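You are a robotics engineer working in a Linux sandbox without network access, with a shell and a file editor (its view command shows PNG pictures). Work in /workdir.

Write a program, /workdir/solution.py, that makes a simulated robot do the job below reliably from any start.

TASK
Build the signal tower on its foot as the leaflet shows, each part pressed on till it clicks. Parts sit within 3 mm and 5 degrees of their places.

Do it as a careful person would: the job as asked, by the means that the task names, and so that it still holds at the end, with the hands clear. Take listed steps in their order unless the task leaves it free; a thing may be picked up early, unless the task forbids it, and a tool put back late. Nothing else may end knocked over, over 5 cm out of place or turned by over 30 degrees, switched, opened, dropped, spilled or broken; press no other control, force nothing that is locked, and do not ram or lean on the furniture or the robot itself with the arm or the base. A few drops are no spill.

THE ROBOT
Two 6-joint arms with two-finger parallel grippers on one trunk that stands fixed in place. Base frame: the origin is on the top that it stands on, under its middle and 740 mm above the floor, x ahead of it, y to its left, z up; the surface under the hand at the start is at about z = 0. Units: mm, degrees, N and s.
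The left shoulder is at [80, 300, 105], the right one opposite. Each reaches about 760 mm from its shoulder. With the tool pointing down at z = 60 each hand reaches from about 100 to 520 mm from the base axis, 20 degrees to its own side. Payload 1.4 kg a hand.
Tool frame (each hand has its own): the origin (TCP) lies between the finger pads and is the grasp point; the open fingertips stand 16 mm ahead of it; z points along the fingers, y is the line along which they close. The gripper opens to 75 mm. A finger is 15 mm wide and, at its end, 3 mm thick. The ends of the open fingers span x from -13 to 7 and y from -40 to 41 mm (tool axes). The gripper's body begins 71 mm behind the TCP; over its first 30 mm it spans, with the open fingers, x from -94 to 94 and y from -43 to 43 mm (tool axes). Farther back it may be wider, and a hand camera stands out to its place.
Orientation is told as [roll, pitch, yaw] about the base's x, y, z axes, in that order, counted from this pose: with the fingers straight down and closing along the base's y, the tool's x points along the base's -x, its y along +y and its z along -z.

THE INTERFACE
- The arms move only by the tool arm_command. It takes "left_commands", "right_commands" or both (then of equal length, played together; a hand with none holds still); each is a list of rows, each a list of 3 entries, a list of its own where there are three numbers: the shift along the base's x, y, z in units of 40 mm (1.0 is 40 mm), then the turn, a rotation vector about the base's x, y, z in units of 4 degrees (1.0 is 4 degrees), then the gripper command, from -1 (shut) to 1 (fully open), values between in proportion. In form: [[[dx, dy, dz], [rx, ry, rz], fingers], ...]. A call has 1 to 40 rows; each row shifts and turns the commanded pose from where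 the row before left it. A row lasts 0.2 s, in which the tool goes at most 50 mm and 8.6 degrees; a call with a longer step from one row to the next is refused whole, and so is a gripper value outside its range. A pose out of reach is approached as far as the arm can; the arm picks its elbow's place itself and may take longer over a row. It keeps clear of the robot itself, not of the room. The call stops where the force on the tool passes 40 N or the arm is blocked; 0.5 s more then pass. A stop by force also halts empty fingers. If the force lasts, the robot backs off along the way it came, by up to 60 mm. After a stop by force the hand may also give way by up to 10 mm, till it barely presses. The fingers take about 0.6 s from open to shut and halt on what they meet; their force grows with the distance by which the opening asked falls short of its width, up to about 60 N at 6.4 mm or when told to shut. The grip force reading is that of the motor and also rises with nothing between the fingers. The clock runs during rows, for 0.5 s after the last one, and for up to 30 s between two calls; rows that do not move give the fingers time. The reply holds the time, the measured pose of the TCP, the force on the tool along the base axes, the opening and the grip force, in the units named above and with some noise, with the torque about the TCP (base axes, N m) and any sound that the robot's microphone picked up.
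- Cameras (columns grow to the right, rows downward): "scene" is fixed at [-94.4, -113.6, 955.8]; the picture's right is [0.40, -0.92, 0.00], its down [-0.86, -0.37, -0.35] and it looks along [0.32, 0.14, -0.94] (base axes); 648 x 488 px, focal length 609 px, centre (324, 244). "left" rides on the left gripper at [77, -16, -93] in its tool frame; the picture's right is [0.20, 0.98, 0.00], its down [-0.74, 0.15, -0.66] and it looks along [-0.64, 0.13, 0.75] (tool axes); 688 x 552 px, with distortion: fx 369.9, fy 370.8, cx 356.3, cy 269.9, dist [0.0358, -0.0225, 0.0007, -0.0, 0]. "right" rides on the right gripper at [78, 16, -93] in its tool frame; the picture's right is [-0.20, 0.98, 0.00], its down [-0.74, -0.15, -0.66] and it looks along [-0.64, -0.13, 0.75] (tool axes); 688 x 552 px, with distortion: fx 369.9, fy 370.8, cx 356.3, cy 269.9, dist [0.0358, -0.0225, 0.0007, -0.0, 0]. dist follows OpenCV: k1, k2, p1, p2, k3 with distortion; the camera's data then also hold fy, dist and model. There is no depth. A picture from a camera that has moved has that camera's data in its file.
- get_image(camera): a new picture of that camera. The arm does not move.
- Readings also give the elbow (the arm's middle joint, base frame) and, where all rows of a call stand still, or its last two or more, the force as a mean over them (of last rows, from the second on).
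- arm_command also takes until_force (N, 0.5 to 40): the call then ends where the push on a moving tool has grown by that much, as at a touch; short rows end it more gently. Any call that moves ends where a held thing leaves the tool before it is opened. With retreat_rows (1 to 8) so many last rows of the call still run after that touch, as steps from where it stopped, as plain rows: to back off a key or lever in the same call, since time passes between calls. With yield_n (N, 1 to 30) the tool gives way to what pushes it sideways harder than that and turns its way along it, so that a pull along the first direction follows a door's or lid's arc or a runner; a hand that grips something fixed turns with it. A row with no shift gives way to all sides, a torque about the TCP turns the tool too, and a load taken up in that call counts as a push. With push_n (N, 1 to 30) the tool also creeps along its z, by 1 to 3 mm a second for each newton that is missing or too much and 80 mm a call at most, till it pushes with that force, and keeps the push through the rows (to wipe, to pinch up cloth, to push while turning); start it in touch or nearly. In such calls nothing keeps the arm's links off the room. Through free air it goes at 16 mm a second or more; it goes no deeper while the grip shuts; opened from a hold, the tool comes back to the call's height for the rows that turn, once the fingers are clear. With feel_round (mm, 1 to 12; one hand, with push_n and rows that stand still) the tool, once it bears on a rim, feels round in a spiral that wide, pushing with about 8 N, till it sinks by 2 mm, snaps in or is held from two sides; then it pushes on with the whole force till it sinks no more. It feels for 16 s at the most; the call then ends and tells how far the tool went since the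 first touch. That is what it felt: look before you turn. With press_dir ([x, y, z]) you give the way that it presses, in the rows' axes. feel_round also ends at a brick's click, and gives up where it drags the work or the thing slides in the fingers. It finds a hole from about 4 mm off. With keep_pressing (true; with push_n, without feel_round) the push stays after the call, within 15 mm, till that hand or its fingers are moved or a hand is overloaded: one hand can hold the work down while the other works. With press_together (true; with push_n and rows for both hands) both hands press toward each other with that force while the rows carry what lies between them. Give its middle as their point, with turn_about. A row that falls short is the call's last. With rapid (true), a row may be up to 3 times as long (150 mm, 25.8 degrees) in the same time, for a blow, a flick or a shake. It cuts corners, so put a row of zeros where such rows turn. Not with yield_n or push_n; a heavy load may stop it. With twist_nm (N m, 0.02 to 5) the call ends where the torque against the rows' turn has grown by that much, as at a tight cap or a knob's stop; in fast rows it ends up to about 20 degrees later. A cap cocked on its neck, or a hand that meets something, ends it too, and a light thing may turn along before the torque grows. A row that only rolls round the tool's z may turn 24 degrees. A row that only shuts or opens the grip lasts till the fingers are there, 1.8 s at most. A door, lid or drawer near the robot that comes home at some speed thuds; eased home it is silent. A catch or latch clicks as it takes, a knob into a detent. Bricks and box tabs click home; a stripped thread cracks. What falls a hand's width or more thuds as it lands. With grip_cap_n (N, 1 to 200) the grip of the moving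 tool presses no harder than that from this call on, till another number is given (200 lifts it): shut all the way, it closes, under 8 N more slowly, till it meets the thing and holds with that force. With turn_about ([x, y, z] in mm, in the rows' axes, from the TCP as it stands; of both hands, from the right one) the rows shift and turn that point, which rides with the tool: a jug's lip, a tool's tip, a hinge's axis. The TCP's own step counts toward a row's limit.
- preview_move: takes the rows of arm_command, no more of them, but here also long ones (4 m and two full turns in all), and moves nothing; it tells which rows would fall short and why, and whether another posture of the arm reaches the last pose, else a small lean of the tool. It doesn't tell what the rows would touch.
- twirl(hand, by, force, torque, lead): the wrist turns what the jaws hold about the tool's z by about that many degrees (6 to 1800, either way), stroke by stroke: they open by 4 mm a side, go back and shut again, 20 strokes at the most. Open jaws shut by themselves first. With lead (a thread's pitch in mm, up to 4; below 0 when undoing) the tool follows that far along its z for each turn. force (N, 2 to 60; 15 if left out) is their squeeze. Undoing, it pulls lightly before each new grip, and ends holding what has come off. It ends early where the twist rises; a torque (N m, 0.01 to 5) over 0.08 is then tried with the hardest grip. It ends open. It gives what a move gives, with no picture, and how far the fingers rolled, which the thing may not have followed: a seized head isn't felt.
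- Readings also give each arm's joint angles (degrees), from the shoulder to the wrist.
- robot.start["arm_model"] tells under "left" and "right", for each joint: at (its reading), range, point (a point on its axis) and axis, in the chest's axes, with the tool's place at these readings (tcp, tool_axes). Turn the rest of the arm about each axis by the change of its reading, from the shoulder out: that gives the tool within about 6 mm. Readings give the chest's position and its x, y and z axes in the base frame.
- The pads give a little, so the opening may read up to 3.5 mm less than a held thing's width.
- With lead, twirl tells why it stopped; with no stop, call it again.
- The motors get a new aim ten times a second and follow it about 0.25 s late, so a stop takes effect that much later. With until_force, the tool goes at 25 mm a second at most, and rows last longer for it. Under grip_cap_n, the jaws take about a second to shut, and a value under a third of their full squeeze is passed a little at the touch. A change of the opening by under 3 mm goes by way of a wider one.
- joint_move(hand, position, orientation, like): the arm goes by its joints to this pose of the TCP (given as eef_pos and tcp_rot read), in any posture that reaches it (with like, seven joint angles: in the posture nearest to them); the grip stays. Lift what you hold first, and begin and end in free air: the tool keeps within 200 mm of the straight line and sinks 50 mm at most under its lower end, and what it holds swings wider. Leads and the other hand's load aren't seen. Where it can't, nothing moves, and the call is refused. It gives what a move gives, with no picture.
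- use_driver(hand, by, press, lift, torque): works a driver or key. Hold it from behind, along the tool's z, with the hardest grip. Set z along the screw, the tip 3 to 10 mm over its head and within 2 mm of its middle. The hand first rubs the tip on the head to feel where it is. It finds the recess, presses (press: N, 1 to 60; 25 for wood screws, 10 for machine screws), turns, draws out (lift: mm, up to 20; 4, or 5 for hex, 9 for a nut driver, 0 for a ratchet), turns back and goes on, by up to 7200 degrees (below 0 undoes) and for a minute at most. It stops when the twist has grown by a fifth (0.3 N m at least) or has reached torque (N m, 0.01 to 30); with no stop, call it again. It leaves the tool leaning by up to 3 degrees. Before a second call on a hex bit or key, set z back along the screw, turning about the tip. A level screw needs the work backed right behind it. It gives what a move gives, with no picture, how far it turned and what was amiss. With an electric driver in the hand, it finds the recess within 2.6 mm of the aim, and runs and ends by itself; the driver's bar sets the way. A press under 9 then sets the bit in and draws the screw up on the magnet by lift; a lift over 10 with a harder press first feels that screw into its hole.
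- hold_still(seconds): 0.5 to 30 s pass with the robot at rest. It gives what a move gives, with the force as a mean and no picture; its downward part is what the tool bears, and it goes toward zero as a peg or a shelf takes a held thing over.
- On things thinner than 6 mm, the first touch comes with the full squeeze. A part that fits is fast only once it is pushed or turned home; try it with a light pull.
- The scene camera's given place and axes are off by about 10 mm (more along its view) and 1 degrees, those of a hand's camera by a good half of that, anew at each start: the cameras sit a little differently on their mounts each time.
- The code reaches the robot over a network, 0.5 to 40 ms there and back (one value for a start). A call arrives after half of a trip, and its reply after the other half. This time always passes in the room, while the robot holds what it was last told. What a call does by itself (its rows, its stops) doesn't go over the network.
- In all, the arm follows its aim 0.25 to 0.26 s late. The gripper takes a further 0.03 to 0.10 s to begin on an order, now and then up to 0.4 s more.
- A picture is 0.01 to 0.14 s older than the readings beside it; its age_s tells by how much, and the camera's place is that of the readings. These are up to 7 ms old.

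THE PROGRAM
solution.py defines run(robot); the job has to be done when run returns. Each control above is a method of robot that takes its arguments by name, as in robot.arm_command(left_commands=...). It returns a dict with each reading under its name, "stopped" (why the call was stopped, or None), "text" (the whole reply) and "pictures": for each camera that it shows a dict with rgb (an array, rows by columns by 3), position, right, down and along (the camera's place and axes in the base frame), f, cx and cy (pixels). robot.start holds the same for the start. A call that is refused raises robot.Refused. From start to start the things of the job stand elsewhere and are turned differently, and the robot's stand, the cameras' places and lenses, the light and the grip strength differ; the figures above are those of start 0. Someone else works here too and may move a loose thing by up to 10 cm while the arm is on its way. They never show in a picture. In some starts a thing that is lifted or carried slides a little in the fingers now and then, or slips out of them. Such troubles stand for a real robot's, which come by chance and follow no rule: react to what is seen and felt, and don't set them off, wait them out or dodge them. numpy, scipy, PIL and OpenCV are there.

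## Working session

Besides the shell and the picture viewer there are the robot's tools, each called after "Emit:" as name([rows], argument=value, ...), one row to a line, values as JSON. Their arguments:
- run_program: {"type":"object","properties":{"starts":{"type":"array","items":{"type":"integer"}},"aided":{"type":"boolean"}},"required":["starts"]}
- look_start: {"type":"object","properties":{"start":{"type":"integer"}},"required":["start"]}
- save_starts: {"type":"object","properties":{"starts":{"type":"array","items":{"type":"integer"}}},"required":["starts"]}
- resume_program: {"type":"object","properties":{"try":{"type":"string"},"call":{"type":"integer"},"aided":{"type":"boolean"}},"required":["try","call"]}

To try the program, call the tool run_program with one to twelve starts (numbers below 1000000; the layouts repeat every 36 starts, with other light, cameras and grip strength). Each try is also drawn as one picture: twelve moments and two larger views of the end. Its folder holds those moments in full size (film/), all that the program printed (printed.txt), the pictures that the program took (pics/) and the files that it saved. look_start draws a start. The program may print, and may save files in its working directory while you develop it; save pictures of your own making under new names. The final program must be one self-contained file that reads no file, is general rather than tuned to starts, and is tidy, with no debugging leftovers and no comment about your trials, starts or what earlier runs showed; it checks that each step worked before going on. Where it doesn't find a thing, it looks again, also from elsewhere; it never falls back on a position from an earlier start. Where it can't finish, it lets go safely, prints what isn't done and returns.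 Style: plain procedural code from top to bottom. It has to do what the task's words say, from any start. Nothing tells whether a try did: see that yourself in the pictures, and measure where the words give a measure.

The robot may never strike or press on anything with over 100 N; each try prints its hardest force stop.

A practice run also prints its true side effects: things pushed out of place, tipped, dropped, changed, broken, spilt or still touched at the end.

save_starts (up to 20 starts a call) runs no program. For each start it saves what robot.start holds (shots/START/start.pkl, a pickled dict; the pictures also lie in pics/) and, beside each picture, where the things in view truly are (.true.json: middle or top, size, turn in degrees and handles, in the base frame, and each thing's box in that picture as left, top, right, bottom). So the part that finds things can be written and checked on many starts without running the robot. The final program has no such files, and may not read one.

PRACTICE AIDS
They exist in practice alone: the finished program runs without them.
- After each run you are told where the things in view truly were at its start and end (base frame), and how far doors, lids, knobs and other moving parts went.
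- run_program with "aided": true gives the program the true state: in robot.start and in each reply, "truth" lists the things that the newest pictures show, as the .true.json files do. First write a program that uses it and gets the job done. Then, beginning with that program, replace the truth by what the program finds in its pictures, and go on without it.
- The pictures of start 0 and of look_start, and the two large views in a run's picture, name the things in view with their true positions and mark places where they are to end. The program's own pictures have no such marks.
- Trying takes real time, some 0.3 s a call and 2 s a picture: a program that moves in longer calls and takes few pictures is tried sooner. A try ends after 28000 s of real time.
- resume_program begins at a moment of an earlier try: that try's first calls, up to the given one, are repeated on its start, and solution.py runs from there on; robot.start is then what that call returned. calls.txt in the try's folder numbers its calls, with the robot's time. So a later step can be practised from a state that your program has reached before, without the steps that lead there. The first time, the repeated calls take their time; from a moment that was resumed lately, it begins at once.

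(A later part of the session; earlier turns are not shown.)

View /workdir/dev/v.png

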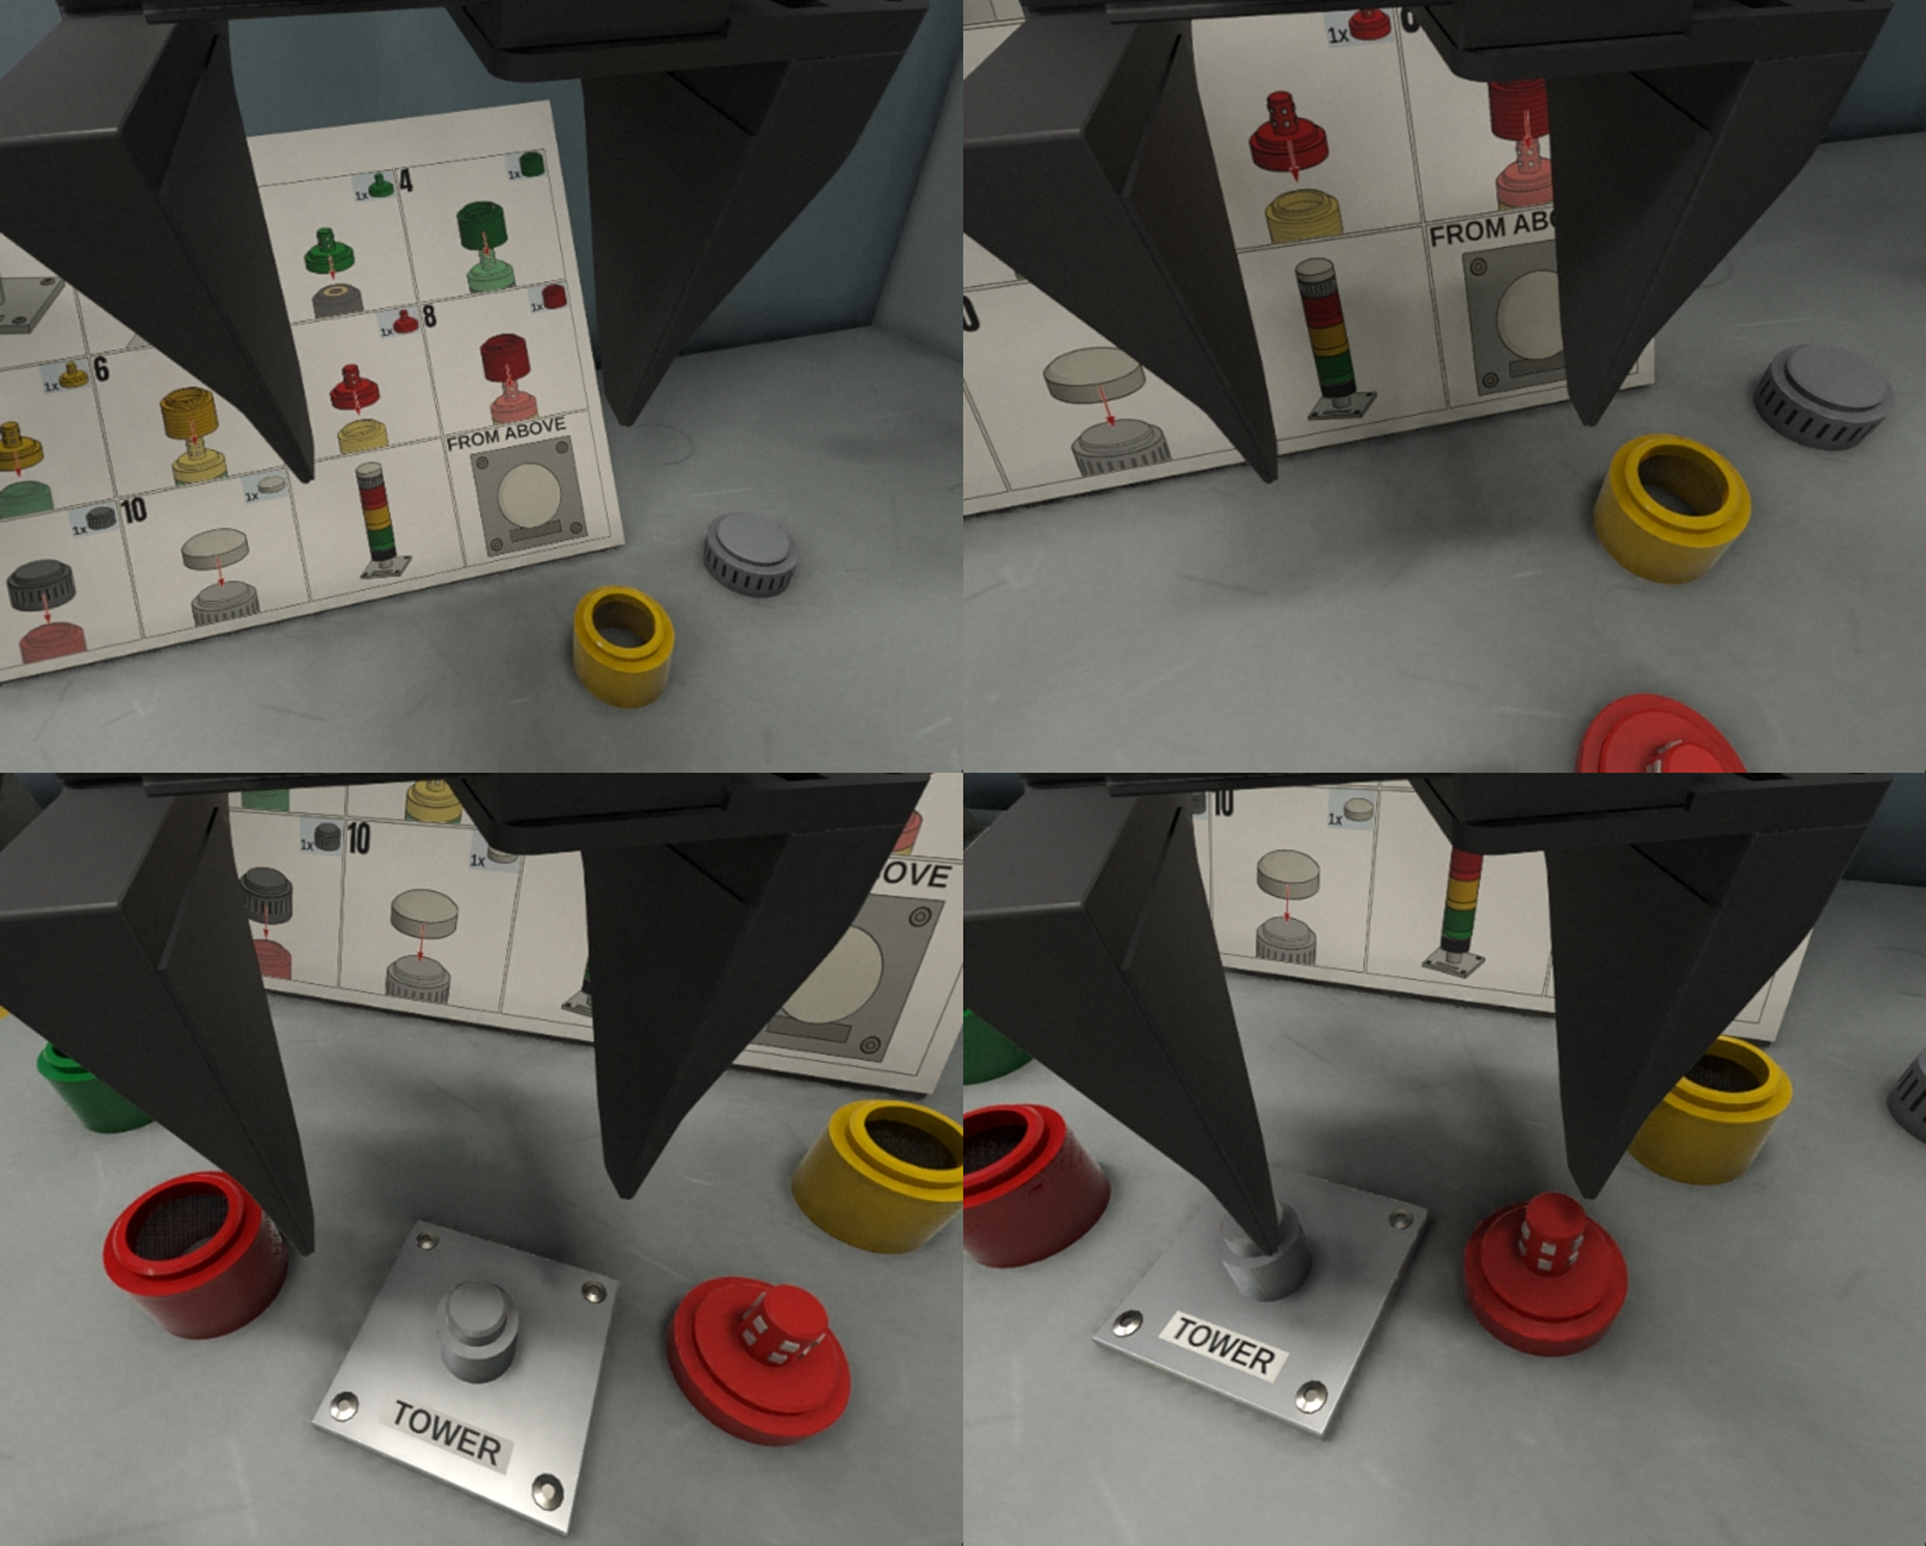

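```bash
cd /workdir; cat > dev/kin.py <<'E'
import numpy as np, pickle
from scipy.spatial.transform import Rotation as Ro
DOWN=np.diag([-1.,1,-1])
def rv(v): return Ro.from_rotvec(v).as_matrix()
def rot(rpy): return Ro.from_euler('xyz',rpy,degrees=True).as_matrix()@DOWN
J=[0,1,3,4,5,6]
def fk(m,q,chest=np.array([0,0,105.])):
    R=np.eye(3);t=np.zeros(3);pts=[];axs=[]
    for j,a in zip(J,q):
        ax=np.array(m['axis'][j]);ax=ax/np.linalg.norm(ax);p=np.array(m['point'][j])
        pts.append(R@p+t+chest);axs.append(R@ax)
        Q=rv(ax*np.radians(a-m['at'][j]))
        t=t+R@(p-Q@p);R=R@Q
    return R@np.array(m['tcp'])+t+chest,R@np.array(m['tool_axes']).T,np.array(pts),np.array(axs)
def ik(m,p,R,q0):
    q=np.array(q0,float)
    for i in range(40):
        p1,R1,pts,axs=fk(m,q)
        e=np.r_[p-p1,200*Ro.from_matrix(R@R1.T).as_rotvec()]
        if np.linalg.norm(e)<0.05: return q
        Jm=np.vstack([np.cross(axs,p1-pts).T,200*axs.T])
        d=np.degrees(np.linalg.solve(Jm.T@Jm+25*np.eye(6),Jm.T@e))
        q+=d*min(1,25/np.abs(d).max())
    return None
def pose(yaw,lean): return rv([0,0,np.radians(yaw)])@rv([0,-np.radians(lean),0])@DOWN
if __name__=='__main__':
    s=pickle.load(open('shots/1/start.pkl','rb'));m=s['arm_model']['right']
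    for q,p,r in [([33.3,39.0,53.1,87.6,90.5,33.8],[379.9,-62.6,120.7],[-0.2,-0.6,-0.5]),([47.3,28.7,77,75,89.9,17.3],[289.9,-30.9,88.4],[-0.2,0.7,30])]:
        a,b,_,_=fk(m,q);print(a-p,Ro.from_matrix(b@rot(r).T).as_rotvec(degrees=True))
    rg=np.array(m['range'])[J]
    for lean in (-20,-10,0,10,15,20,25,30,40,50):
        out=[]
        for r in (60,100,130,160,200,250,300,350,400,450,500,550,600):
            zs=[]
            for z in range(10,340,10):
                q=ik(m,np.array([60+r,-300,z]),pose(0,lean),[0,25,73,82,90,0])
                if q is not None and (q>rg[:,0]+2).all() and (q<rg[:,1]-2).all(): zs.append(z)
            out.append(f'{r}:{min(zs)}-{max(zs)}' if zs else f'{r}:--')
        print(lean,' '.join(out))
E
python3 dev/kin.py
```

```text
[ 0.06675567  0.2866917  -0.15675639] [-0.0464793   0.07335043 -0.00028831]
[ 0.33959805  0.1011207  -0.03719204] [ 0.07824748  0.04278972 -0.00205747]
-20 60:10-90 100:10-100 130:10-110 160:10-110 200:10-100 250:10-90 300:10-60 350:10-10 400:-- 450:-- 500:-- 550:-- 600:--
-10 60:10-100 100:10-120 130:10-130 160:10-130 200:10-130 250:10-130 300:10-110 350:10-80 400:10-30 450:-- 500:-- 550:-- 600:--
0 60:10-110 100:10-140 130:10-150 160:10-160 200:10-170 250:10-170 300:10-160 350:10-130 400:10-100 450:10-40 500:-- 550:-- 600:--
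10 60:10-120 100:10-150 130:10-170 160:10-190 200:10-200 250:10-210 300:10-200 350:10-190 400:10-160 450:10-120 500:10-40 550:-- 600:--
15 60:10-120 100:10-170 130:10-190 160:10-200 200:10-220 250:10-230 300:10-220 350:10-210 400:10-190 450:10-150 500:10-90 550:-- 600:--
20 60:10-130 100:10-180 130:10-200 160:10-220 200:10-240 250:10-250 300:10-250 350:10-240 400:10-220 450:10-190 500:10-130 550:10-20 600:--
25 60:10-140 100:10-190 130:10-220 160:10-240 200:10-260 250:10-270 300:10-270 350:10-260 400:10-250 450:10-220 500:10-170 550:10-80 600:--
30 60:20-150 100:10-210 130:10-240 160:10-260 200:10-280 250:10-290 300:10-300 350:10-290 400:10-270 450:10-250 500:10-200 550:10-130 600:10-10
40 60:90-180 100:30-250 130:10-280 160:10-300 200:10-320 250:10-330 300:10-330 350:10-330 400:10-330 450:10-300 500:10-260 550:10-200 600:10-120
50 60:140-230 100:110-300 130:70-330 160:10-330 200:10-330 250:10-330 300:10-330 350:10-330 400:10-330 450:10-330 500:10-310 550:10-270 600:10-210
```

```bash
cd /workdir; cat > dev/base.py <<'E'
import numpy as np, time, pickle
from scipy.spatial.transform import Rotation as Ro
DOWN=np.diag([-1.,1,-1])
def rv(v): return Ro.from_rotvec(v).as_matrix()
def rot(rpy): return Ro.from_euler('xyz',rpy,degrees=True).as_matrix()@DOWN
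def pose(yaw,lean): return rv([0,0,np.radians(yaw)])@rv([0,-np.radians(lean),0])@DOWN
S={};LOG=[]
def show(tag,h):
    r=S['r']
    extra=[l for l in r['text'].split('\n') if not l.startswith(('left_','right_','chest','time_s')) and 'joints allow' not in l]
    print(tag,r['time_s'],r[h+'_eef_pos'],r[h+'_tcp_rot'],'F',r[h+'_force'],'gap',r[h+'_finger_gap'],r[h+'_grasp_force'],r['stopped'] or '',*extra)
def go(h,p,R,g=None,step=30,tag='go',**kw):
    r=S['r']
    if g is not None: S[h]=g
    g=S.get(h,1)
    p0=np.array(r[h+'_eef_pos']); R0=rot(r[h+'_tcp_rot'])
    d=np.array(p)-p0; w=Ro.from_matrix(R@R0.T).as_rotvec(degrees=True)
    n=int(max(np.linalg.norm(d)/step,np.linalg.norm(w)/6,0))+1
    S['r']=S['robot'].arm_command(**{h+'_commands':[[list(d/n/40),list(w/n/4),g]]*n},**kw)
    show(f'{tag} {np.round(p,1)}',h)
def rel(h,d,n=1,g=None,w=(0,0,0),**kw):
    if g is not None: S[h]=g
    g=S.get(h,1)
    S['r']=S['robot'].arm_command(**{h+'_commands':[[list(np.array(d)/n/40),list(np.array(w)/n/4),g]]*n},**kw)
    show(f'rel {np.round(d,1)} {kw}',h)
def pic(c,tag=''):
    r=S['robot'].get_image(camera=c)
    LOG.append(dict(tag=tag,cam=c,pic=r['pictures'][c],truth=r.get('truth'),read={k:v for k,v in S['r'].items() if k not in('pictures','text')}))
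    pickle.dump(LOG,open('log.pkl','wb'))
    return r
def find(name,t=None):
    return [np.array(x['centre']) for x in (t or S['robot'].start['truth']) if x['name']==name][0]
def azim(h,p): return np.degrees(np.arctan2(p[1]-(300 if h=='left' else -300),p[0]-60))
E
cat dev/base.py - > solution.py <<'E'
def run(robot):
    S['robot']=robot;S['r']=robot.start
    h='right'
    go(h,[330,-200,130],pose(20,10))
    for i in range(3): rel(h,[0,0,0])
    for i in range(6): rel(h,[0.5,0,0])
    for i in range(6): rel(h,[0,0.5,0])
    for i in range(6): rel(h,[0,0,0.5])
    for i in range(3): rel(h,[-1,-1,-1])
    for name in ['red lamp unit','yellow lens','grey buzzer','green lamp unit','red lens','yellow lamp unit']:
        p=find(name);a=azim(h,p)
        for z,l in ((90,0),(60,20),(100,20)):
            go(h,[p[0],p[1],z],pose(a,l));pic(h,name)
    p=np.array([290,-25,0]);a=azim(h,p)
    for z,l,d in ((90,0,0),(60,20,0),(60,20,40),(60,20,-40),(60,0,0),(150,20,0)):
        go(h,[p[0],p[1],z],pose(a+d,l));pic(h,'foot')
    go(h,[330,-250,130],pose(20,10))
    h='left'
    for name in ['black terminal base','white top cap','green lens']:
        p=find(name);a=azim(h,p)
        for z,l in ((100,20),(60,20),(90,0)):
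            go(h,[p[0],p[1],z],pose(a,l));pic(h,name)
    p=np.array([290,-25,0]);a=azim(h,p)
    for z,l,d in ((90,20,0),(60,20,0)):
        go(h,[p[0],p[1],z],pose(a+d,l));pic(h,'foot')
E
```

```text
(no output)
```

Emit:
run_program(starts=[1], aided=true)

```text
start 1: the program ran to its end; ended at 74 s after 96 calls; force stops 0; side effects: none; picture: runs/005_start1/film.png
truly, at the start (base frame, mm): black terminal base middle [217.0, 301.0, 15.0], turned 153.0 degrees; green lamp unit middle [173.0, -179.0, 19.0], turned 8.0 degrees; green lens middle [344.0, 182.0, 19.0], turned -38.0 degrees; yellow lamp unit middle [169.0, 36.0, 19.0], turned -56.0 degrees; yellow lens middle [392.0, -154.0, 19.0], turned -39.0 degrees; red lamp unit middle [307.0, -113.0, 19.0], turned 62.0 degrees; red lens middle [274.0, 72.0, 19.0], turned 35.0 degrees; grey buzzer middle [437.0, -256.0, 14.0], turned -50.0 degrees; white top cap middle [85.0, 126.0, 9.0], turned -93.0 degrees; orange finger pin middle [320.0, 405.0, 24.0], turned -90.0 degrees; orange finger pin middle [320.0, 445.0, 24.0], turned -90.0 degrees; brass air fitting middle [225.0, 462.0, 20.0], turned -90.0 degrees; orange finger pin middle [320.0, 525.0, 24.0], turned -90.0 degrees; brass air fitting middle [225.0, 508.0, 20.0], turned -90.0 degrees; leaflet middle [554.0, 26.0, 133.0], turned -88.0 degrees; leaflet middle [549.0, 670.0, 133.0], turned -90.0 degrees
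truly, at the end (base frame, mm): green lamp unit middle [173.0, -179.0, 19.0], turned 8.0 degrees; green lens middle [344.0, 182.0, 19.0], turned -38.0 degrees; yellow lamp unit middle [169.0, 36.0, 19.0], turned -56.0 degrees; yellow lens middle [392.0, -154.0, 19.0], turned -39.0 degrees; red lamp unit middle [307.0, -113.0, 19.0], turned 62.0 degrees; red lens middle [274.0, 72.0, 19.0], turned 35.0 degrees; grey buzzer middle [437.0, -256.0, 14.0], turned -50.0 degrees; white top cap middle [85.0, 126.0, 9.0], turned -93.0 degrees; leaflet middle [554.0, 26.0, 133.0], turned -88.0 degrees; orange finger pin middle [320.0, 405.0, 24.0], turned -90.0 degrees
.4, -2.6] gap 74.9 0.2 
go [290 -25  90] 46.3 [289.8, -25.4, 92.3] [0.0, -0.3, 50.0] F [-1.6, -2.9, -0.3] gap 74.9 0.0 
go [290 -25  60] 47.8 [288.6, -25.3, 59.4] [0.0, -19.5, 49.8] F [1.7, 0.9, 0.7] gap 74.9 0.1 
go [290 -25  60] 49.8 [291.9, -24.4, 60.6] [-0.4, -20.2, 90.2] F [-1.9, -1.1, 0.0] gap 74.9 0.1 
go [290 -25  60] 53.2 [289.6, -24.0, 60.0] [0.4, -20.4, 10.7] F [-1.3, -2.6, 0.1] gap 74.9 0.0 
go [290 -25  60] 55.4 [290.7, -25.3, 60.9] [-0.6, 0.2, 49.1] F [-1.9, -4.2, -0.5] gap 74.9 0.1 
go [290 -25 150] 56.8 [287.7, -25.9, 148.6] [0.1, -19.6, 50.4] F [0.7, 0.3, 0.0] gap 74.9 0.1 
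go [ 330 -250  130] 59.0 [333.4, -249.4, 130.1] [-0.1, -10.3, 20.0] F [-3.0, -0.4, -1.8] gap 74.9 0.0 
go [217. 301. 100.] 61.1 [220.3, 300.1, 100.2] [0.0, -19.3, 0.3] F [-0.9, -0.3, -0.3] gap 74.9 0.0  left hand out of reach, approached as far as the arm can: row 7 (row 7: the arm would meet the robot's body; short by 5.0 mm and 0.0 degrees)
go [217. 301.  60.] 61.9 [220.4, 299.9, 100.2] [0.0, -19.3, 0.2] F [0.2, 0.3, -0.3] gap 74.9 0.0  left hand out of reach, approached as far as the arm can: row 1 (row 1: the arm would meet the robot's body; short by 19.0 mm and 0.0 degrees)
go [217. 301.  90.] 63.3 [218.5, 302.7, 89.3] [0.2, -0.4, 0.6] F [-2.9, -0.5, -2.5] gap 74.9 0.0 
go [ 85. 126. 100.] 64.9 [178.7, 247.9, 93.0] [-2.7, -6.2, -24.3] F [1.5, -0.1, 0.3] gap 74.9 0.0  left hand out of reach, approached as far as the arm can: row 5 (row 5: the arm would meet the robot's body; short by 5.0 mm and 2.0 degrees)
go [ 85. 126.  60.] 65.7 [178.7, 247.8, 93.0] [-2.8, -6.2, -24.3] F [1.5, 0.4, 1.0] gap 74.9 0.1  left hand out of reach, approached as far as the arm can: row 1 (row 1: the arm would meet the robot's body; short by 16.0 mm and 6.0 degrees)
go [ 85. 126.  90.] 66.6 [175.6, 244.8, 93.3] [-2.8, -6.1, -26.2] F [1.8, 0.2, 1.6] gap 74.9 0.0  left hand out of reach, approached as far as the arm can: row 1 (row 1: the arm would meet the robot's body; short by 11.0 mm and 4.0 degrees)
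go [344. 182. 100.] 68.4 [341.6, 183.4, 97.5] [-0.4, -19.7, -22.8] F [-1.8, 2.3, -1.2] gap 74.9 0.0 
go [344. 182.  60.] 69.4 [345.0, 180.1, 61.5] [0.2, -20.0, -22.7] F [-0.4, -0.1, 1.0] gap 74.9 0.1 
go [344. 182.  90.] 70.8 [345.0, 181.9, 90.1] [0.0, -0.2, -22.4] F [-3.2, 1.1, -1.0] gap 74.9 0.1 
go [290 -25  90] 73.0 [289.3, -24.1, 91.0] [0.0, -19.7, -54.2] F [-0.1, -0.5, -0.1] gap 74.9 0.1 
go [290 -25  60] 74.2 [290.2, -25.6, 58.8] [0.1, -20.0, -54.9] F [-1.6, 1.6, -1.6] gap 74.9 0.0
```

```bash
cd /workdir; head -40 runs/005_start1/printed.txt | cut -c1-230; ls runs/005_start1; cat > dev/mont.py <<'E'
import cv2,numpy as np,pickle,sys
def mont(ims,out='dev/v.png',cols=4,sc=0.7):
    ims=[cv2.resize(i,None,fx=sc,fy=sc,interpolation=cv2.INTER_AREA if sc<1 else cv2.INTER_CUBIC) for i in ims]
    H=max(i.shape[0] for i in ims);W=max(i.shape[1] for i in ims)
    rows=(len(ims)+cols-1)//cols
    o=np.zeros((rows*H,cols*W,3),np.uint8)
    for k,i in enumerate(ims): o[k//cols*H:k//cols*H+i.shape[0],k%cols*W:k%cols*W+i.shape[1]]=i
    cv2.imwrite(out,o[:,:,::-1])
if __name__=='__main__':
    L=pickle.load(open(sys.argv[1],'rb'))
    idx=eval(sys.argv[2]) if len(sys.argv)>2 else range(len(L))
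    ims=[]
    for i in idx:
        im=L[i]['pic']['rgb']
        im=np.ascontiguousarray(im[::-1,::-1] if L[i]['cam']!='scene' else im)
        cv2.putText(im,f"{i} {L[i]['tag']}",(5,25),0,0.8,(255,255,0),2);ims.append(im)
    mont(ims,cols=int(sys.argv[3]) if len(sys.argv)>3 else 4,sc=float(sys.argv[4]) if len(sys.argv)>4 else 0.6)
E
python3 dev/mont.py runs/005_start1/log.pkl "[0,1,3,4,6,7,10,18,19,20,24,26,27,31,33,34]"
```

```text
go [ 330 -200  130] 1.4 [328.8, -200.3, 128.8] [0.1, -9.8, 20.2] F [3.2, 0.3, 0.4] gap 74.9 0.0 
rel [0 0 0] {} 2.1 [328.6, -200.2, 128.7] [0.1, -9.8, 20.2] F [2.8, 0.1, 0.8] gap 74.9 0.0 
rel [0 0 0] {} 2.9 [328.6, -200.3, 128.7] [0.1, -9.8, 20.2] F [1.3, 0.2, 0.6] gap 74.9 0.0 
rel [0 0 0] {} 3.6 [328.6, -200.3, 128.7] [0.1, -9.8, 20.2] F [2.5, 1.0, 0.9] gap 74.9 0.1 
rel [0.5 0.  0. ] {} 4.3 [329.4, -199.2, 129.6] [0.1, -10.0, 20.2] F [-2.1, -0.7, -1.1] gap 74.9 0.1 
rel [0.5 0.  0. ] {} 5.1 [329.9, -200.1, 129.3] [0.1, -10.0, 20.0] F [-1.4, 0.6, -1.1] gap 74.9 0.0 
rel [0.5 0.  0. ] {} 5.8 [329.9, -200.1, 129.3] [0.1, -10.0, 20.0] F [-2.2, 0.0, -0.3] gap 74.9 0.0 
rel [0.5 0.  0. ] {} 6.6 [330.6, -199.9, 129.3] [0.1, -10.0, 20.0] F [-1.7, -0.6, -0.6] gap 74.9 0.0 
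rel [0.5 0.  0. ] {} 7.3 [330.7, -199.8, 129.3] [0.1, -10.0, 20.0] F [-2.4, -0.7, -1.3] gap 74.9 0.1 
rel [0.5 0.  0. ] {} 8.1 [331.7, -199.5, 129.4] [0.1, -10.0, 20.0] F [-2.9, 0.2, -0.7] gap 74.9 0.0 
rel [0.  0.5 0. ] {} 8.8 [331.8, -199.5, 129.4] [0.1, -10.0, 20.0] F [-2.8, -1.1, -2.3] gap 74.9 0.0 
rel [0.  0.5 0. ] {} 9.6 [331.4, -198.9, 129.5] [0.1, -10.0, 20.1] F [-1.7, -0.4, -0.7] gap 74.9 0.1 
rel [0.  0.5 0. ] {} 10.3 [331.5, -198.3, 129.6] [0.1, -10.0, 20.1] F [-2.7, -1.3, -1.6] gap 74.9 0.1 
rel [0.  0.5 0. ] {} 11.1 [332.1, -197.5, 129.5] [0.1, -10.0, 20.1] F [-1.6, -1.0, -1.4] gap 74.9 0.0 
rel [0.  0.5 0. ] {} 11.8 [332.2, -197.5, 129.5] [0.1, -10.0, 20.1] F [-1.8, -0.7, -1.2] gap 74.9 0.1 
rel [0.  0.5 0. ] {} 12.6 [332.2, -196.8, 129.8] [0.1, -10.1, 20.1] F [-2.4, -1.2, -1.4] gap 74.9 0.1 
rel [0.  0.  0.5] {} 13.3 [333.3, -196.7, 130.9] [0.1, -10.3, 20.1] F [-2.3, -1.9, -1.8] gap 74.9 0.1 
rel [0.  0.  0.5] {} 14.1 [333.4, -196.7, 130.9] [0.1, -10.3, 20.1] F [-2.3, 0.3, -1.6] gap 74.9 0.0 
rel [0.  0.  0.5] {} 14.8 [333.4, -196.7, 130.9] [0.1, -10.3, 20.1] F [-1.8, -1.2, -1.0] gap 74.9 0.0 
rel [0.  0.  0.5] {} 15.6 [333.1, -197.0, 131.6] [0.1, -10.2, 20.0] F [-1.5, -1.0, -1.5] gap 74.9 0.1 
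rel [0.  0.  0.5] {} 16.3 [333.7, -196.9, 132.6] [0.1, -10.3, 20.0] F [-1.5, -1.9, -1.8] gap 74.9 0.1 
rel [0.  0.  0.5] {} 17.1 [333.7, -196.9, 132.7] [0.1, -10.3, 20.0] F [-1.8, -0.4, -0.8] gap 74.9 0.0 
rel [-1 -1 -1] {} 17.8 [333.2, -197.1, 132.6] [0.1, -10.3, 20.0] F [1.9, -0.2, 1.5] gap 74.9 0.2 
rel [-1 -1 -1] {} 18.6 [331.0, -198.4, 131.2] [0.1, -10.0, 19.9] F [3.9, 1.1, 1.9] gap 74.9 0.1 
rel [-1 -1 -1] {} 19.3 [329.5, -200.0, 129.5] [0.1, -9.8, 19.8] F [2.4, 1.4, 1.4] gap 74.9 0.1 
go [ 307. -113.   90.] 20.6 [307.5, -113.2, 92.4] [-0.2, -0.4, 37.0] F [-3.1, -3.2, -0.9] gap 74.9 0.1 
go [ 307. -113.   60.] 22.1 [306.4, -113.5, 58.1] [0.1, -19.5, 37.4] F [1.6, 1.5, -0.6] gap 74.9 0.0 
go [ 307. -113.  100.] 23.2 [307.6, -112.8, 99.9] [-0.1, -20.3, 37.4] F [2.5, 1.8, 0.4] gap 74.9 0.1 
go [ 392. -154.   90.] 24.9 [393.2, -151.6, 89.8] [0.0, -0.2, 23.9] F [-3.6, -2.6, -1.0] gap 74.9 0.0 
go [ 392. -154.   60.] 26.2 [390.1, -155.2, 59.6] [0.1, -19.3, 23.5] F [2.3, 1.1, 0.1] gap 74.9 0.0 
go [ 392. -154.  100.] 27.2 [393.8, -153.1, 99.0] [0.1, -20.5, 23.6] F [-0.9, -1.0, -1.1] gap 74.9 0.0 
go [ 437. -256.   90.] 28.9 [434.8, -257.1, 91.6] [0.0, -0.4, 6.6] F [-5.3, -0.8, -1.2] gap 74.9 0.0 
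go [ 437. -256.   60.] 30.2 [437.8, -255.9, 59.6] [-0.2, -19.4, 6.7] F [3.4, 0.2, 1.3] gap 74.9 0.1 
go [ 437. -256.  100.] 31.2 [438.9, -255.5, 97.9] [-0.1, -20.1, 6.7] F [-0.6, -0.1, -1.5] gap 74.9 0.1 
go [ 173. -179.   90.] 33.9 [171.7, -178.8, 92.8] [-0.1, -0.4, 47.4] F [-1.3, -1.0, -0.1] gap 74.9 0.0 
go [ 173. -179.   60.] 35.1 [170.6, -179.0, 73.5] [0.4, -11.5, 46.9] F [2.1, 0.9, 1.7] gap 74.9 0.1  right hand out of reach, approached as far as the arm can: row 3 (row 3: the arm would meet the robot's body; short by 5.0 mm and
go [ 173. -179.  100.] 36.1 [174.3, -178.6, 99.2] [0.2, -20.3, 46.7] F [0.0, 0.2, -2.0] gap 74.9 0.0 
go [274.  72.  90.] 38.5 [271.9, 66.3, 91.6] [-0.4, -0.7, 59.5] F [-3.3, -5.2, -2.1] gap 74.9 0.1  right hand out of reach, approached as far as the arm can: row 9 (row 9: joint 4 at its end (1 is at the shoulder); short by 6.0 mm
go [274.  72.  60.] 39.9 [273.4, 70.9, 56.8] [-0.1, -19.4, 60.2] F [0.8, 1.9, -0.2] gap 74.9 0.0 
go [274.  72. 100.] 40.9 [274.9, 70.9, 98.0] [-0.2, -20.0, 60.2] F [-1.2, -2.4, -2.6] gap 74.9 0.0 
calls.txt
film
film.png
log.pkl
pics
printed.txt
solution.py
```

View /workdir/dev/v.png

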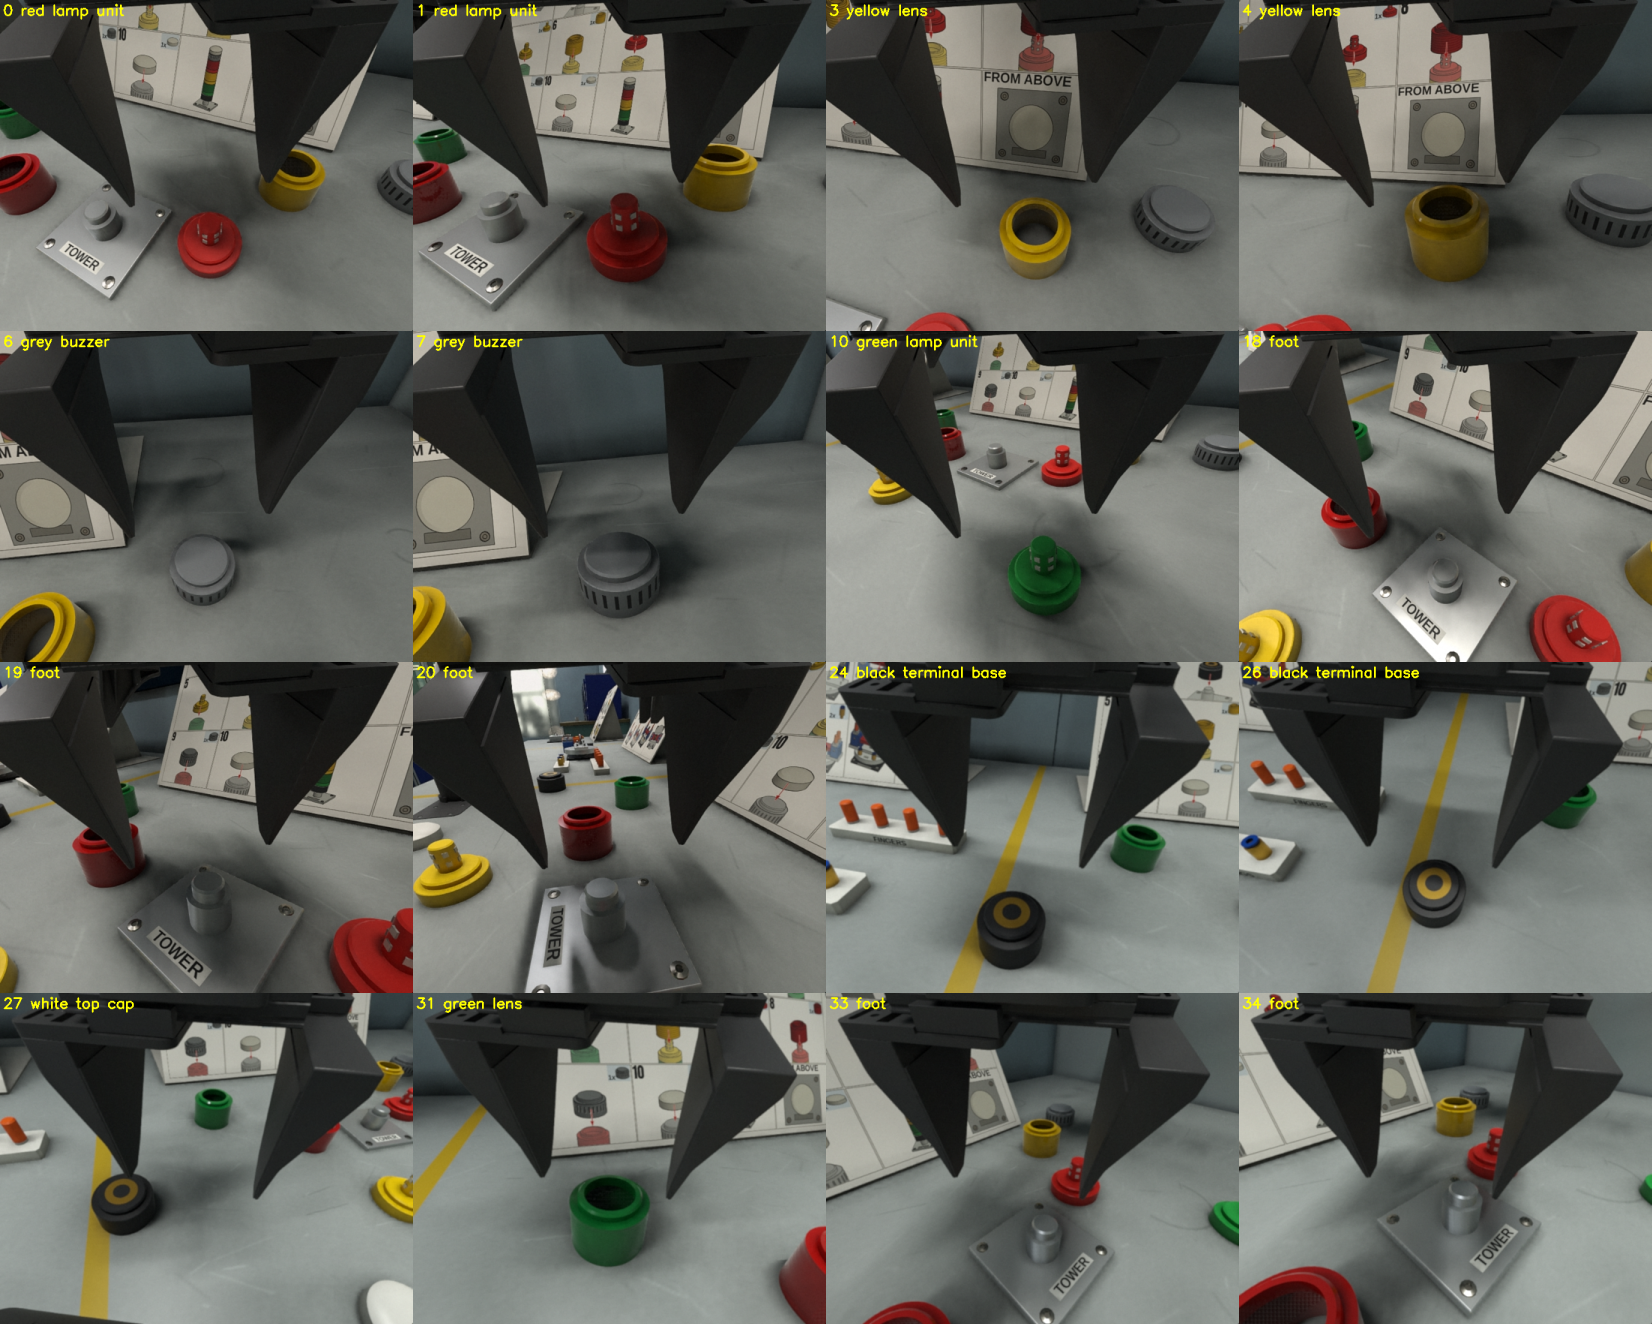

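```bash
cd /workdir; cat > dev/vis.py <<'E'
import numpy as np, cv2
from scipy.spatial.transform import Rotation as Ro
UP=np.array([0,0,1.])
def unit(v): return v/np.linalg.norm(v,axis=-1,keepdims=True)
def rv(v): return Ro.from_rotvec(v).as_matrix()
SHAPES={
 'base':dict(cyl=[(25,0,24),(20,24,29)],rings=[(13,29),(6,29)]),
 'lamp':dict(cyl=[(25,0,11),(20,11,16),(8,16,38)],rings=[]),
 'lens':dict(cyl=[(25,0,32),(20,32,37)],rings=[(16,37)]),
 'buzzer':dict(cyl=[(25,0,22),(20,22,27)],rings=[]),
 'cap':dict(cyl=[(25,0,12)],rings=[]),
 'foot':dict(cyl=[(11,4,22),(8,22,30)],rings=[]),
}
def view(pic):
    img=np.log(pic['rgb'].astype(np.float32)+25)
    R=np.array([pic['right'],pic['down'],pic['along']],float)
    u,_,vt=np.linalg.svd(R)
    return dict(rgb=pic['rgb'],img=cv2.GaussianBlur(img,(0,0),0.8),R=u@vt,p=np.array(pic['position'],float),
        f=np.array([pic['f'],pic.get('fy',pic['f'])]),c=np.array([pic['cx'],pic['cy']])-0.5,dist=np.array(pic.get('dist',np.zeros(5)),float))
def project(v,P):
    Q=(P-v['p'])@v['R'].T
    z=np.maximum(Q[...,2],5)
    x=Q[...,0]/z;y=Q[...,1]/z
    k1,k2,p1,p2,k3=v['dist']
    r2=np.minimum(x*x+y*y,2);k=1+r2*(k1+r2*(k2+r2*k3))
    return np.stack([x*k+2*p1*x*y+p2*(r2+2*x*x),y*k+p1*(r2+2*y*y)+2*p2*x*y],-1)*v['f']+v['c']
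def sample(img,uv):
    s=uv.shape[:-1];m=uv.reshape(-1,2).astype(np.float32);n=len(m)
    m=np.vstack([m,np.zeros((-n%512,2),np.float32)]).reshape(-1,512,2)
    o=cv2.remap(img,m,None,cv2.INTER_LINEAR,borderMode=cv2.BORDER_REPLICATE)
    return o.reshape(-1,*img.shape[2:])[:n].reshape(*s,*img.shape[2:])
def frame(p,a,eye):
    d=eye-p;e1=unit(d-a*(d@a)+1e-6);return np.array([e1,np.cross(a,e1),a])
def hidden(P,eye,cyls):
    d=eye-P;out=np.zeros(len(P),bool)
    A=(d[:,:2]**2).sum(1)+1e-9;B=(d[:,:2]*P[:,:2]).sum(1);dz=np.where(np.abs(d[:,2])<1e-6,1e-6,d[:,2])
    for r,z0,z1 in cyls:
        disc=B*B-A*((P[:,:2]**2).sum(1)-(r-0.15)**2);s=np.sqrt(np.maximum(disc,0))
        ta=(z0-P[:,2])/dz;tb=(z1-P[:,2])/dz
        lo=np.maximum(np.maximum((-B-s)/A,np.minimum(ta,tb)),1e-3);hi=np.minimum((-B+s)/A,np.maximum(ta,tb))
        out|=(disc>0)&(hi>lo+1e-3)
    return out
def outline(shape,eye,step=2.0):
    P=[];T=[];K=[];k=0
    for r,z in [(r,z) for r,z0,z1 in shape['cyl'] for z in (z0,z1)]+shape['rings']:
        t=np.linspace(0,2*np.pi,int(2*np.pi*r/step),endpoint=False)
        P.append(np.c_[r*np.cos(t),r*np.sin(t),0*t+z]);T.append(np.c_[-np.sin(t),np.cos(t),0*t]);K.append(0*t+k);k+=1
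    for r,z0,z1 in shape['cyl']:
        c=min(r/max(eye[0],1e-3),1);z=np.arange(z0+1,z1-.5,step)
        for s in (-1,1):
            P.append(np.c_[0*z+r*c,0*z+s*r*np.sqrt(1-c*c),z]);T.append(np.c_[0*z,0*z,0*z+s]);K.append(0*z+k)
        k+=1
    P=np.vstack(P);T=np.vstack(T);K=np.concatenate(K).astype(int)
    ok=~hidden(P,eye,shape['cyl'])
    return P[ok],T[ok],K[ok]
def placed(v,shape,p,a,step=2.0):
    F=frame(p,a,v['p']);P,T,K=outline(shape,F@(v['p']-p),step)
    P=P@F+p;uv=project(v,P);t=unit(project(v,P+0.2*T@F)-uv+1e-9)
    h,w=v['img'].shape[:2]
    ok=(uv[:,0]>3)&(uv[:,1]>3)&(uv[:,0]<w-4)&(uv[:,1]<h-4)
    if 'mask' in v: ok&=sample(v['mask'],uv)<0.5
    return P[ok],uv[ok],np.c_[t[:,1],-t[:,0]][ok],K[ok]
def edges(v,uv,n,reach):
    o=np.arange(-reach-1.5,reach+1.6,0.5)
    t=np.c_[-n[:,1],n[:,0]]
    pr=sum(sample(v['img'],uv[:,None]+n[:,None]*o[None,:,None]+s*t[:,None]) for s in (-1.5,0,1.5))/3
    g=np.linalg.norm(pr[:,2:]-pr[:,:-2],axis=2);o=o[1:-1]
    peak=(g[:,1:-1]>=g[:,2:])&(g[:,1:-1]>g[:,:-2])
    val=np.sqrt(g[:,1:-1])*peak*np.exp(-0.5*(o[1:-1]/(0.6*reach+0.5))**2)
    i=val.argmax(1)+1;j=np.arange(len(uv))
    a,b,c=g[j,i-1],g[j,i],g[j,i+1]
    off=o[i]+0.25*np.clip((a-c)/np.minimum(a-2*b+c,-1e-6),-1,1)
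    return off,np.where(val.max(1)>0,b,0)
def refine(v,shape,p,a,a0=None,tilt_sd=5,reaches=(6,4,3,2,2,1.5,1.5)):
    a0=a if a0 is None else a0
    for reach in reaches:
        P,uv,n,K=placed(v,shape,p,a)
        if len(P)<20: return None
        off,g=edges(v,uv,n,reach)
        F=frame(p,a,v['p'])
        moves=[np.tile(e,(len(P),1)) for e in np.eye(3)]+[np.cross(e,P-p)*np.pi/180 for e in F[:2]]
        Jm=np.array([((project(v,P+0.1*m)-uv)*n).sum(1)*10 for m in moves]).T
        prior=np.r_[np.full(3,1/30.),np.full(2,1/tilt_sd)];goal=np.r_[0,0,0,np.degrees(F[:2]@np.cross(a,a0))]
        x=np.zeros(5)
        for it in range(6):
            w=np.clip(g/0.08,0,1)**2/(1+((off-Jm@x)/(0.3*reach))**2)**2*0.5
            H=Jm.T@(Jm*w[:,None])+np.diag(prior**2)
            x=np.linalg.solve(H,Jm.T@(w*off)+prior**2*goal)
        p=p+x[:3];a=rv(np.radians(x[3:]@F[:2]))@a
    res=off-Jm@x
    return dict(p=p,a=a,share=np.mean((np.abs(res)<0.9)&(g>0.025)),cov=np.linalg.inv(H),n=len(P),res=res,K=K,g=g,uv=uv,nrm=n)
def search(v,shape,p,a,span,step,zs=(0,),keep=4):
    P,uv,n,K=placed(v,shape,p,a,3.0)
    F=frame(p,a,v['p'])
    r=np.arange(-span,span+.01,step)
    D=np.array([(x,y,z) for z in zs for x in r for y in r if x*x+y*y<=span*span+1])@F
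    px=step*v['f'][0]/np.linalg.norm(p-v['p'])
    img=cv2.GaussianBlur(v['img'],(0,0),max(0.35*px,0.3))
    U=project(v,P[None]+D[:,None]);d=max(0.5*px,1)
    t=np.c_[-n[:,1],n[:,0]]
    gn=np.linalg.norm(sample(img,U+d*n)-sample(img,U-d*n),axis=2)
    gt=np.linalg.norm(sample(img,U+d*t)-sample(img,U-d*t),axis=2)
    s=((gn-gt)/(gn+gt+0.06)).mean(1)
    out=[]
    for i in np.argsort(-s):
        if all(np.linalg.norm(D[i]-o)>2.2*step for o in out): out.append(D[i])
        if len(out)==keep: break
    return [p+o for o in out]
def locate(v,shape,p,a,span=24,zs=(-16,-8,0,8,16)):
    fits=[refine(v,shape,q,a) for q in search(v,shape,p,a,span,2.0,zs,6)]
    return max([f for f in fits if f],key=lambda f:f['share'])
def draw(v,f,sc=3,half=110):
    c=f['uv'].mean(0).round().astype(int)
    M=np.array([[-sc,0,sc*(c[0]+half)],[0,-sc,sc*(c[1]+half)]],float)
    im=cv2.warpAffine((255*(v['rgb']/255.)**0.7).astype(np.uint8),M,(2*half*sc,2*half*sc),flags=cv2.INTER_CUBIC)
    for u,r,g in zip(f['uv']@M[:,:2].T+M[:,2],f['res'],f['g']):
        cv2.circle(im,(int(u[0]*8),int(u[1]*8)),8,(0,255,255) if abs(r)<0.9 and g>0.025 else (255,0,255),-1,cv2.LINE_AA,3)
    return im
E
cat > dev/t1.py <<'E'
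import sys;sys.path.insert(0,'dev')
from vis import *;from mont import mont;import pickle,json,time
L=pickle.load(open('runs/005_start1/log.pkl','rb'))
T={x['name']:np.array(x['centre'])*[1,1,0] for x in json.load(open('shots/1/pics/000_scene.true.json'))['things']};T['foot']=np.array([290,-25,0.])
ims=[]
for i,l in enumerate(L):
    if 'cap' in l['tag']: continue
    k=[k for k in SHAPES if k in l['tag']][0];v=view(l['pic'])
    t=time.time();f=locate(v,SHAPES[k],T[l['tag']],UP)
    print(i,l['cam'],k,np.round(f['p']-T[l['tag']],1),np.round(np.degrees(f['a'][:2]),1),round(f['share'],2),np.sqrt(np.diag(f['cov'])).round(2),round(time.time()-t,2))
    if i in (0,1,3,4,6,7,10,18,19,24,26,31): ims.append(draw(v,f,3,85))
mont(ims,cols=4,sc=0.9)
E
python3 dev/t1.py
```

```text
0 right lamp [-1.  -9.6  6.9] [0.9 2.5] 0.84 [0.22 0.14 0.47 0.48 0.57] 0.17
1 right lamp [-1.3 -7.   2.7] [0.8 1.6] 0.72 [0.32 0.19 0.36 0.37 0.52] 0.12
2 right lamp [-2.7 -8.3  2.6] [0.7 1.6] 0.76 [0.32 0.18 0.48 0.41 0.56] 0.12
3 right lens [-4.1 -6.4  4.9] [2.  2.4] 0.86 [0.21 0.18 0.35 0.36 0.3 ] 0.12
4 right lens [-4.  -4.4  2.1] [1.8 1.1] 0.75 [0.23 0.15 0.22 0.28 0.27] 0.11
5 right lens [-5.4 -5.   2. ] [1.8 1.1] 0.85 [0.25 0.14 0.28 0.28 0.27] 0.12
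6 right buzzer [-5.1 -3.   4.1] [1.  2.2] 0.74 [0.27 0.25 0.54 0.63 0.4 ] 0.1
7 right buzzer [-3.2 -0.9 -0.1] [1.1 1.4] 0.62 [0.37 0.18 0.36 0.53 0.4 ] 0.1
8 right buzzer [-5.7 -0.8  0.6] [0.5 0.9] 0.68 [0.35 0.18 0.45 0.47 0.39] 0.1
9 right lamp [  2.2 -11.5   6.7] [-0.3  2.9] 0.82 [0.21 0.16 0.49 0.51 0.49] 0.12
10 right lamp [ 1.2 -9.9  4.1] [-0.4  1.5] 0.73 [0.26 0.18 0.41 0.38 0.42] 0.12
11 right lamp [ -0.  -10.7   2.6] [-0.   1.2] 0.72 [0.27 0.19 0.45 0.38 0.42] 0.12
12 right lens [  1.6 -10.4   8.3] [-0.   2.2] 0.83 [0.22 0.23 0.33 0.45 0.29] 0.12
13 right lens [ 0.1 -8.1  5.9] [0.7 1.4] 0.77 [0.18 0.19 0.2  0.27 0.24] 0.11
14 right lens [  0.4 -10.    5.8] [0.9 1.5] 0.84 [0.18 0.19 0.25 0.3  0.24] 0.12
15 right lamp [  5.4 -11.4   9.9] [-1.1  1.4] 0.76 [0.19 0.2  0.53 0.5  0.52] 0.12
16 right lamp [ 3.6 -9.8  6.8] [0.5 1. ] 0.64 [0.21 0.3  0.37 0.39 0.48] 0.11
17 right lamp [  4.  -11.1   6.1] [-0.3  0.3] 0.72 [0.19 0.25 0.45 0.43 0.47] 0.11
18 right foot [-11.1 -15.   11. ] [-1.6 -1.8] 0.52 [0.75 0.5  2.61 0.95 1.01] 0.07
19 right foot [-15.5 -14.3  12.7] [1.8 1.1] 0.54 [0.77 0.88 0.88 0.8  1.53] 0.07
20 right foot [ -9.8 -25.6  19.8] [0.6 1.5] 0.6 [0.18 0.61 0.87 0.59 0.97] 0.07
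21 right foot [-22.2  -8.6  19.6] [-0.1  1.5] 0.72 [0.55 0.2  0.76 0.62 0.8 ] 0.07
22 right foot [-13.2 -16.   20.3] [-1.   2.1] 0.56 [0.48 0.28 1.29 0.64 0.96] 0.07
23 right foot [  2.7  -2.7 -22.1] [ 0.8 -0.4] 0.48 [1.86 1.59 3.17 1.87 3.52] 0.04
24 left base [8.7 5.6 1.7] [-1.9  0.7] 0.69 [0.34 0.17 0.41 0.45 0.35] 0.12
25 left base [8.8 5.2 1.7] [-2.   0.9] 0.69 [0.34 0.16 0.4  0.44 0.35] 0.12
26 left base [ 6.1  6.5 -3.5] [-2.   0.9] 0.68 [0.29 0.19 0.52 0.5  0.46] 0.12
30 left lens [ 8.  -4.3  3.3] [-1.8  1.8] 0.8 [0.29 0.21 0.3  0.38 0.28] 0.12
31 left lens [ 6.6 -3.6  3.2] [-1.8  1.8] 0.72 [0.26 0.18 0.23 0.34 0.28] 0.12
32 left lens [ 5.7 -0.9 -2.1] [-2.   0.6] 0.81 [0.27 0.26 0.41 0.48 0.36] 0.12
33 left foot [-11.7 -13.6  18. ] [0.5 1.2] 0.54 [0.73 1.32 1.84 0.9  1.4 ] 0.07
34 left foot [-16.1  -5.9  20.9] [-0.8  2.9] 0.53 [0.79 1.37 0.89 0.9  1.43] 0.07
```

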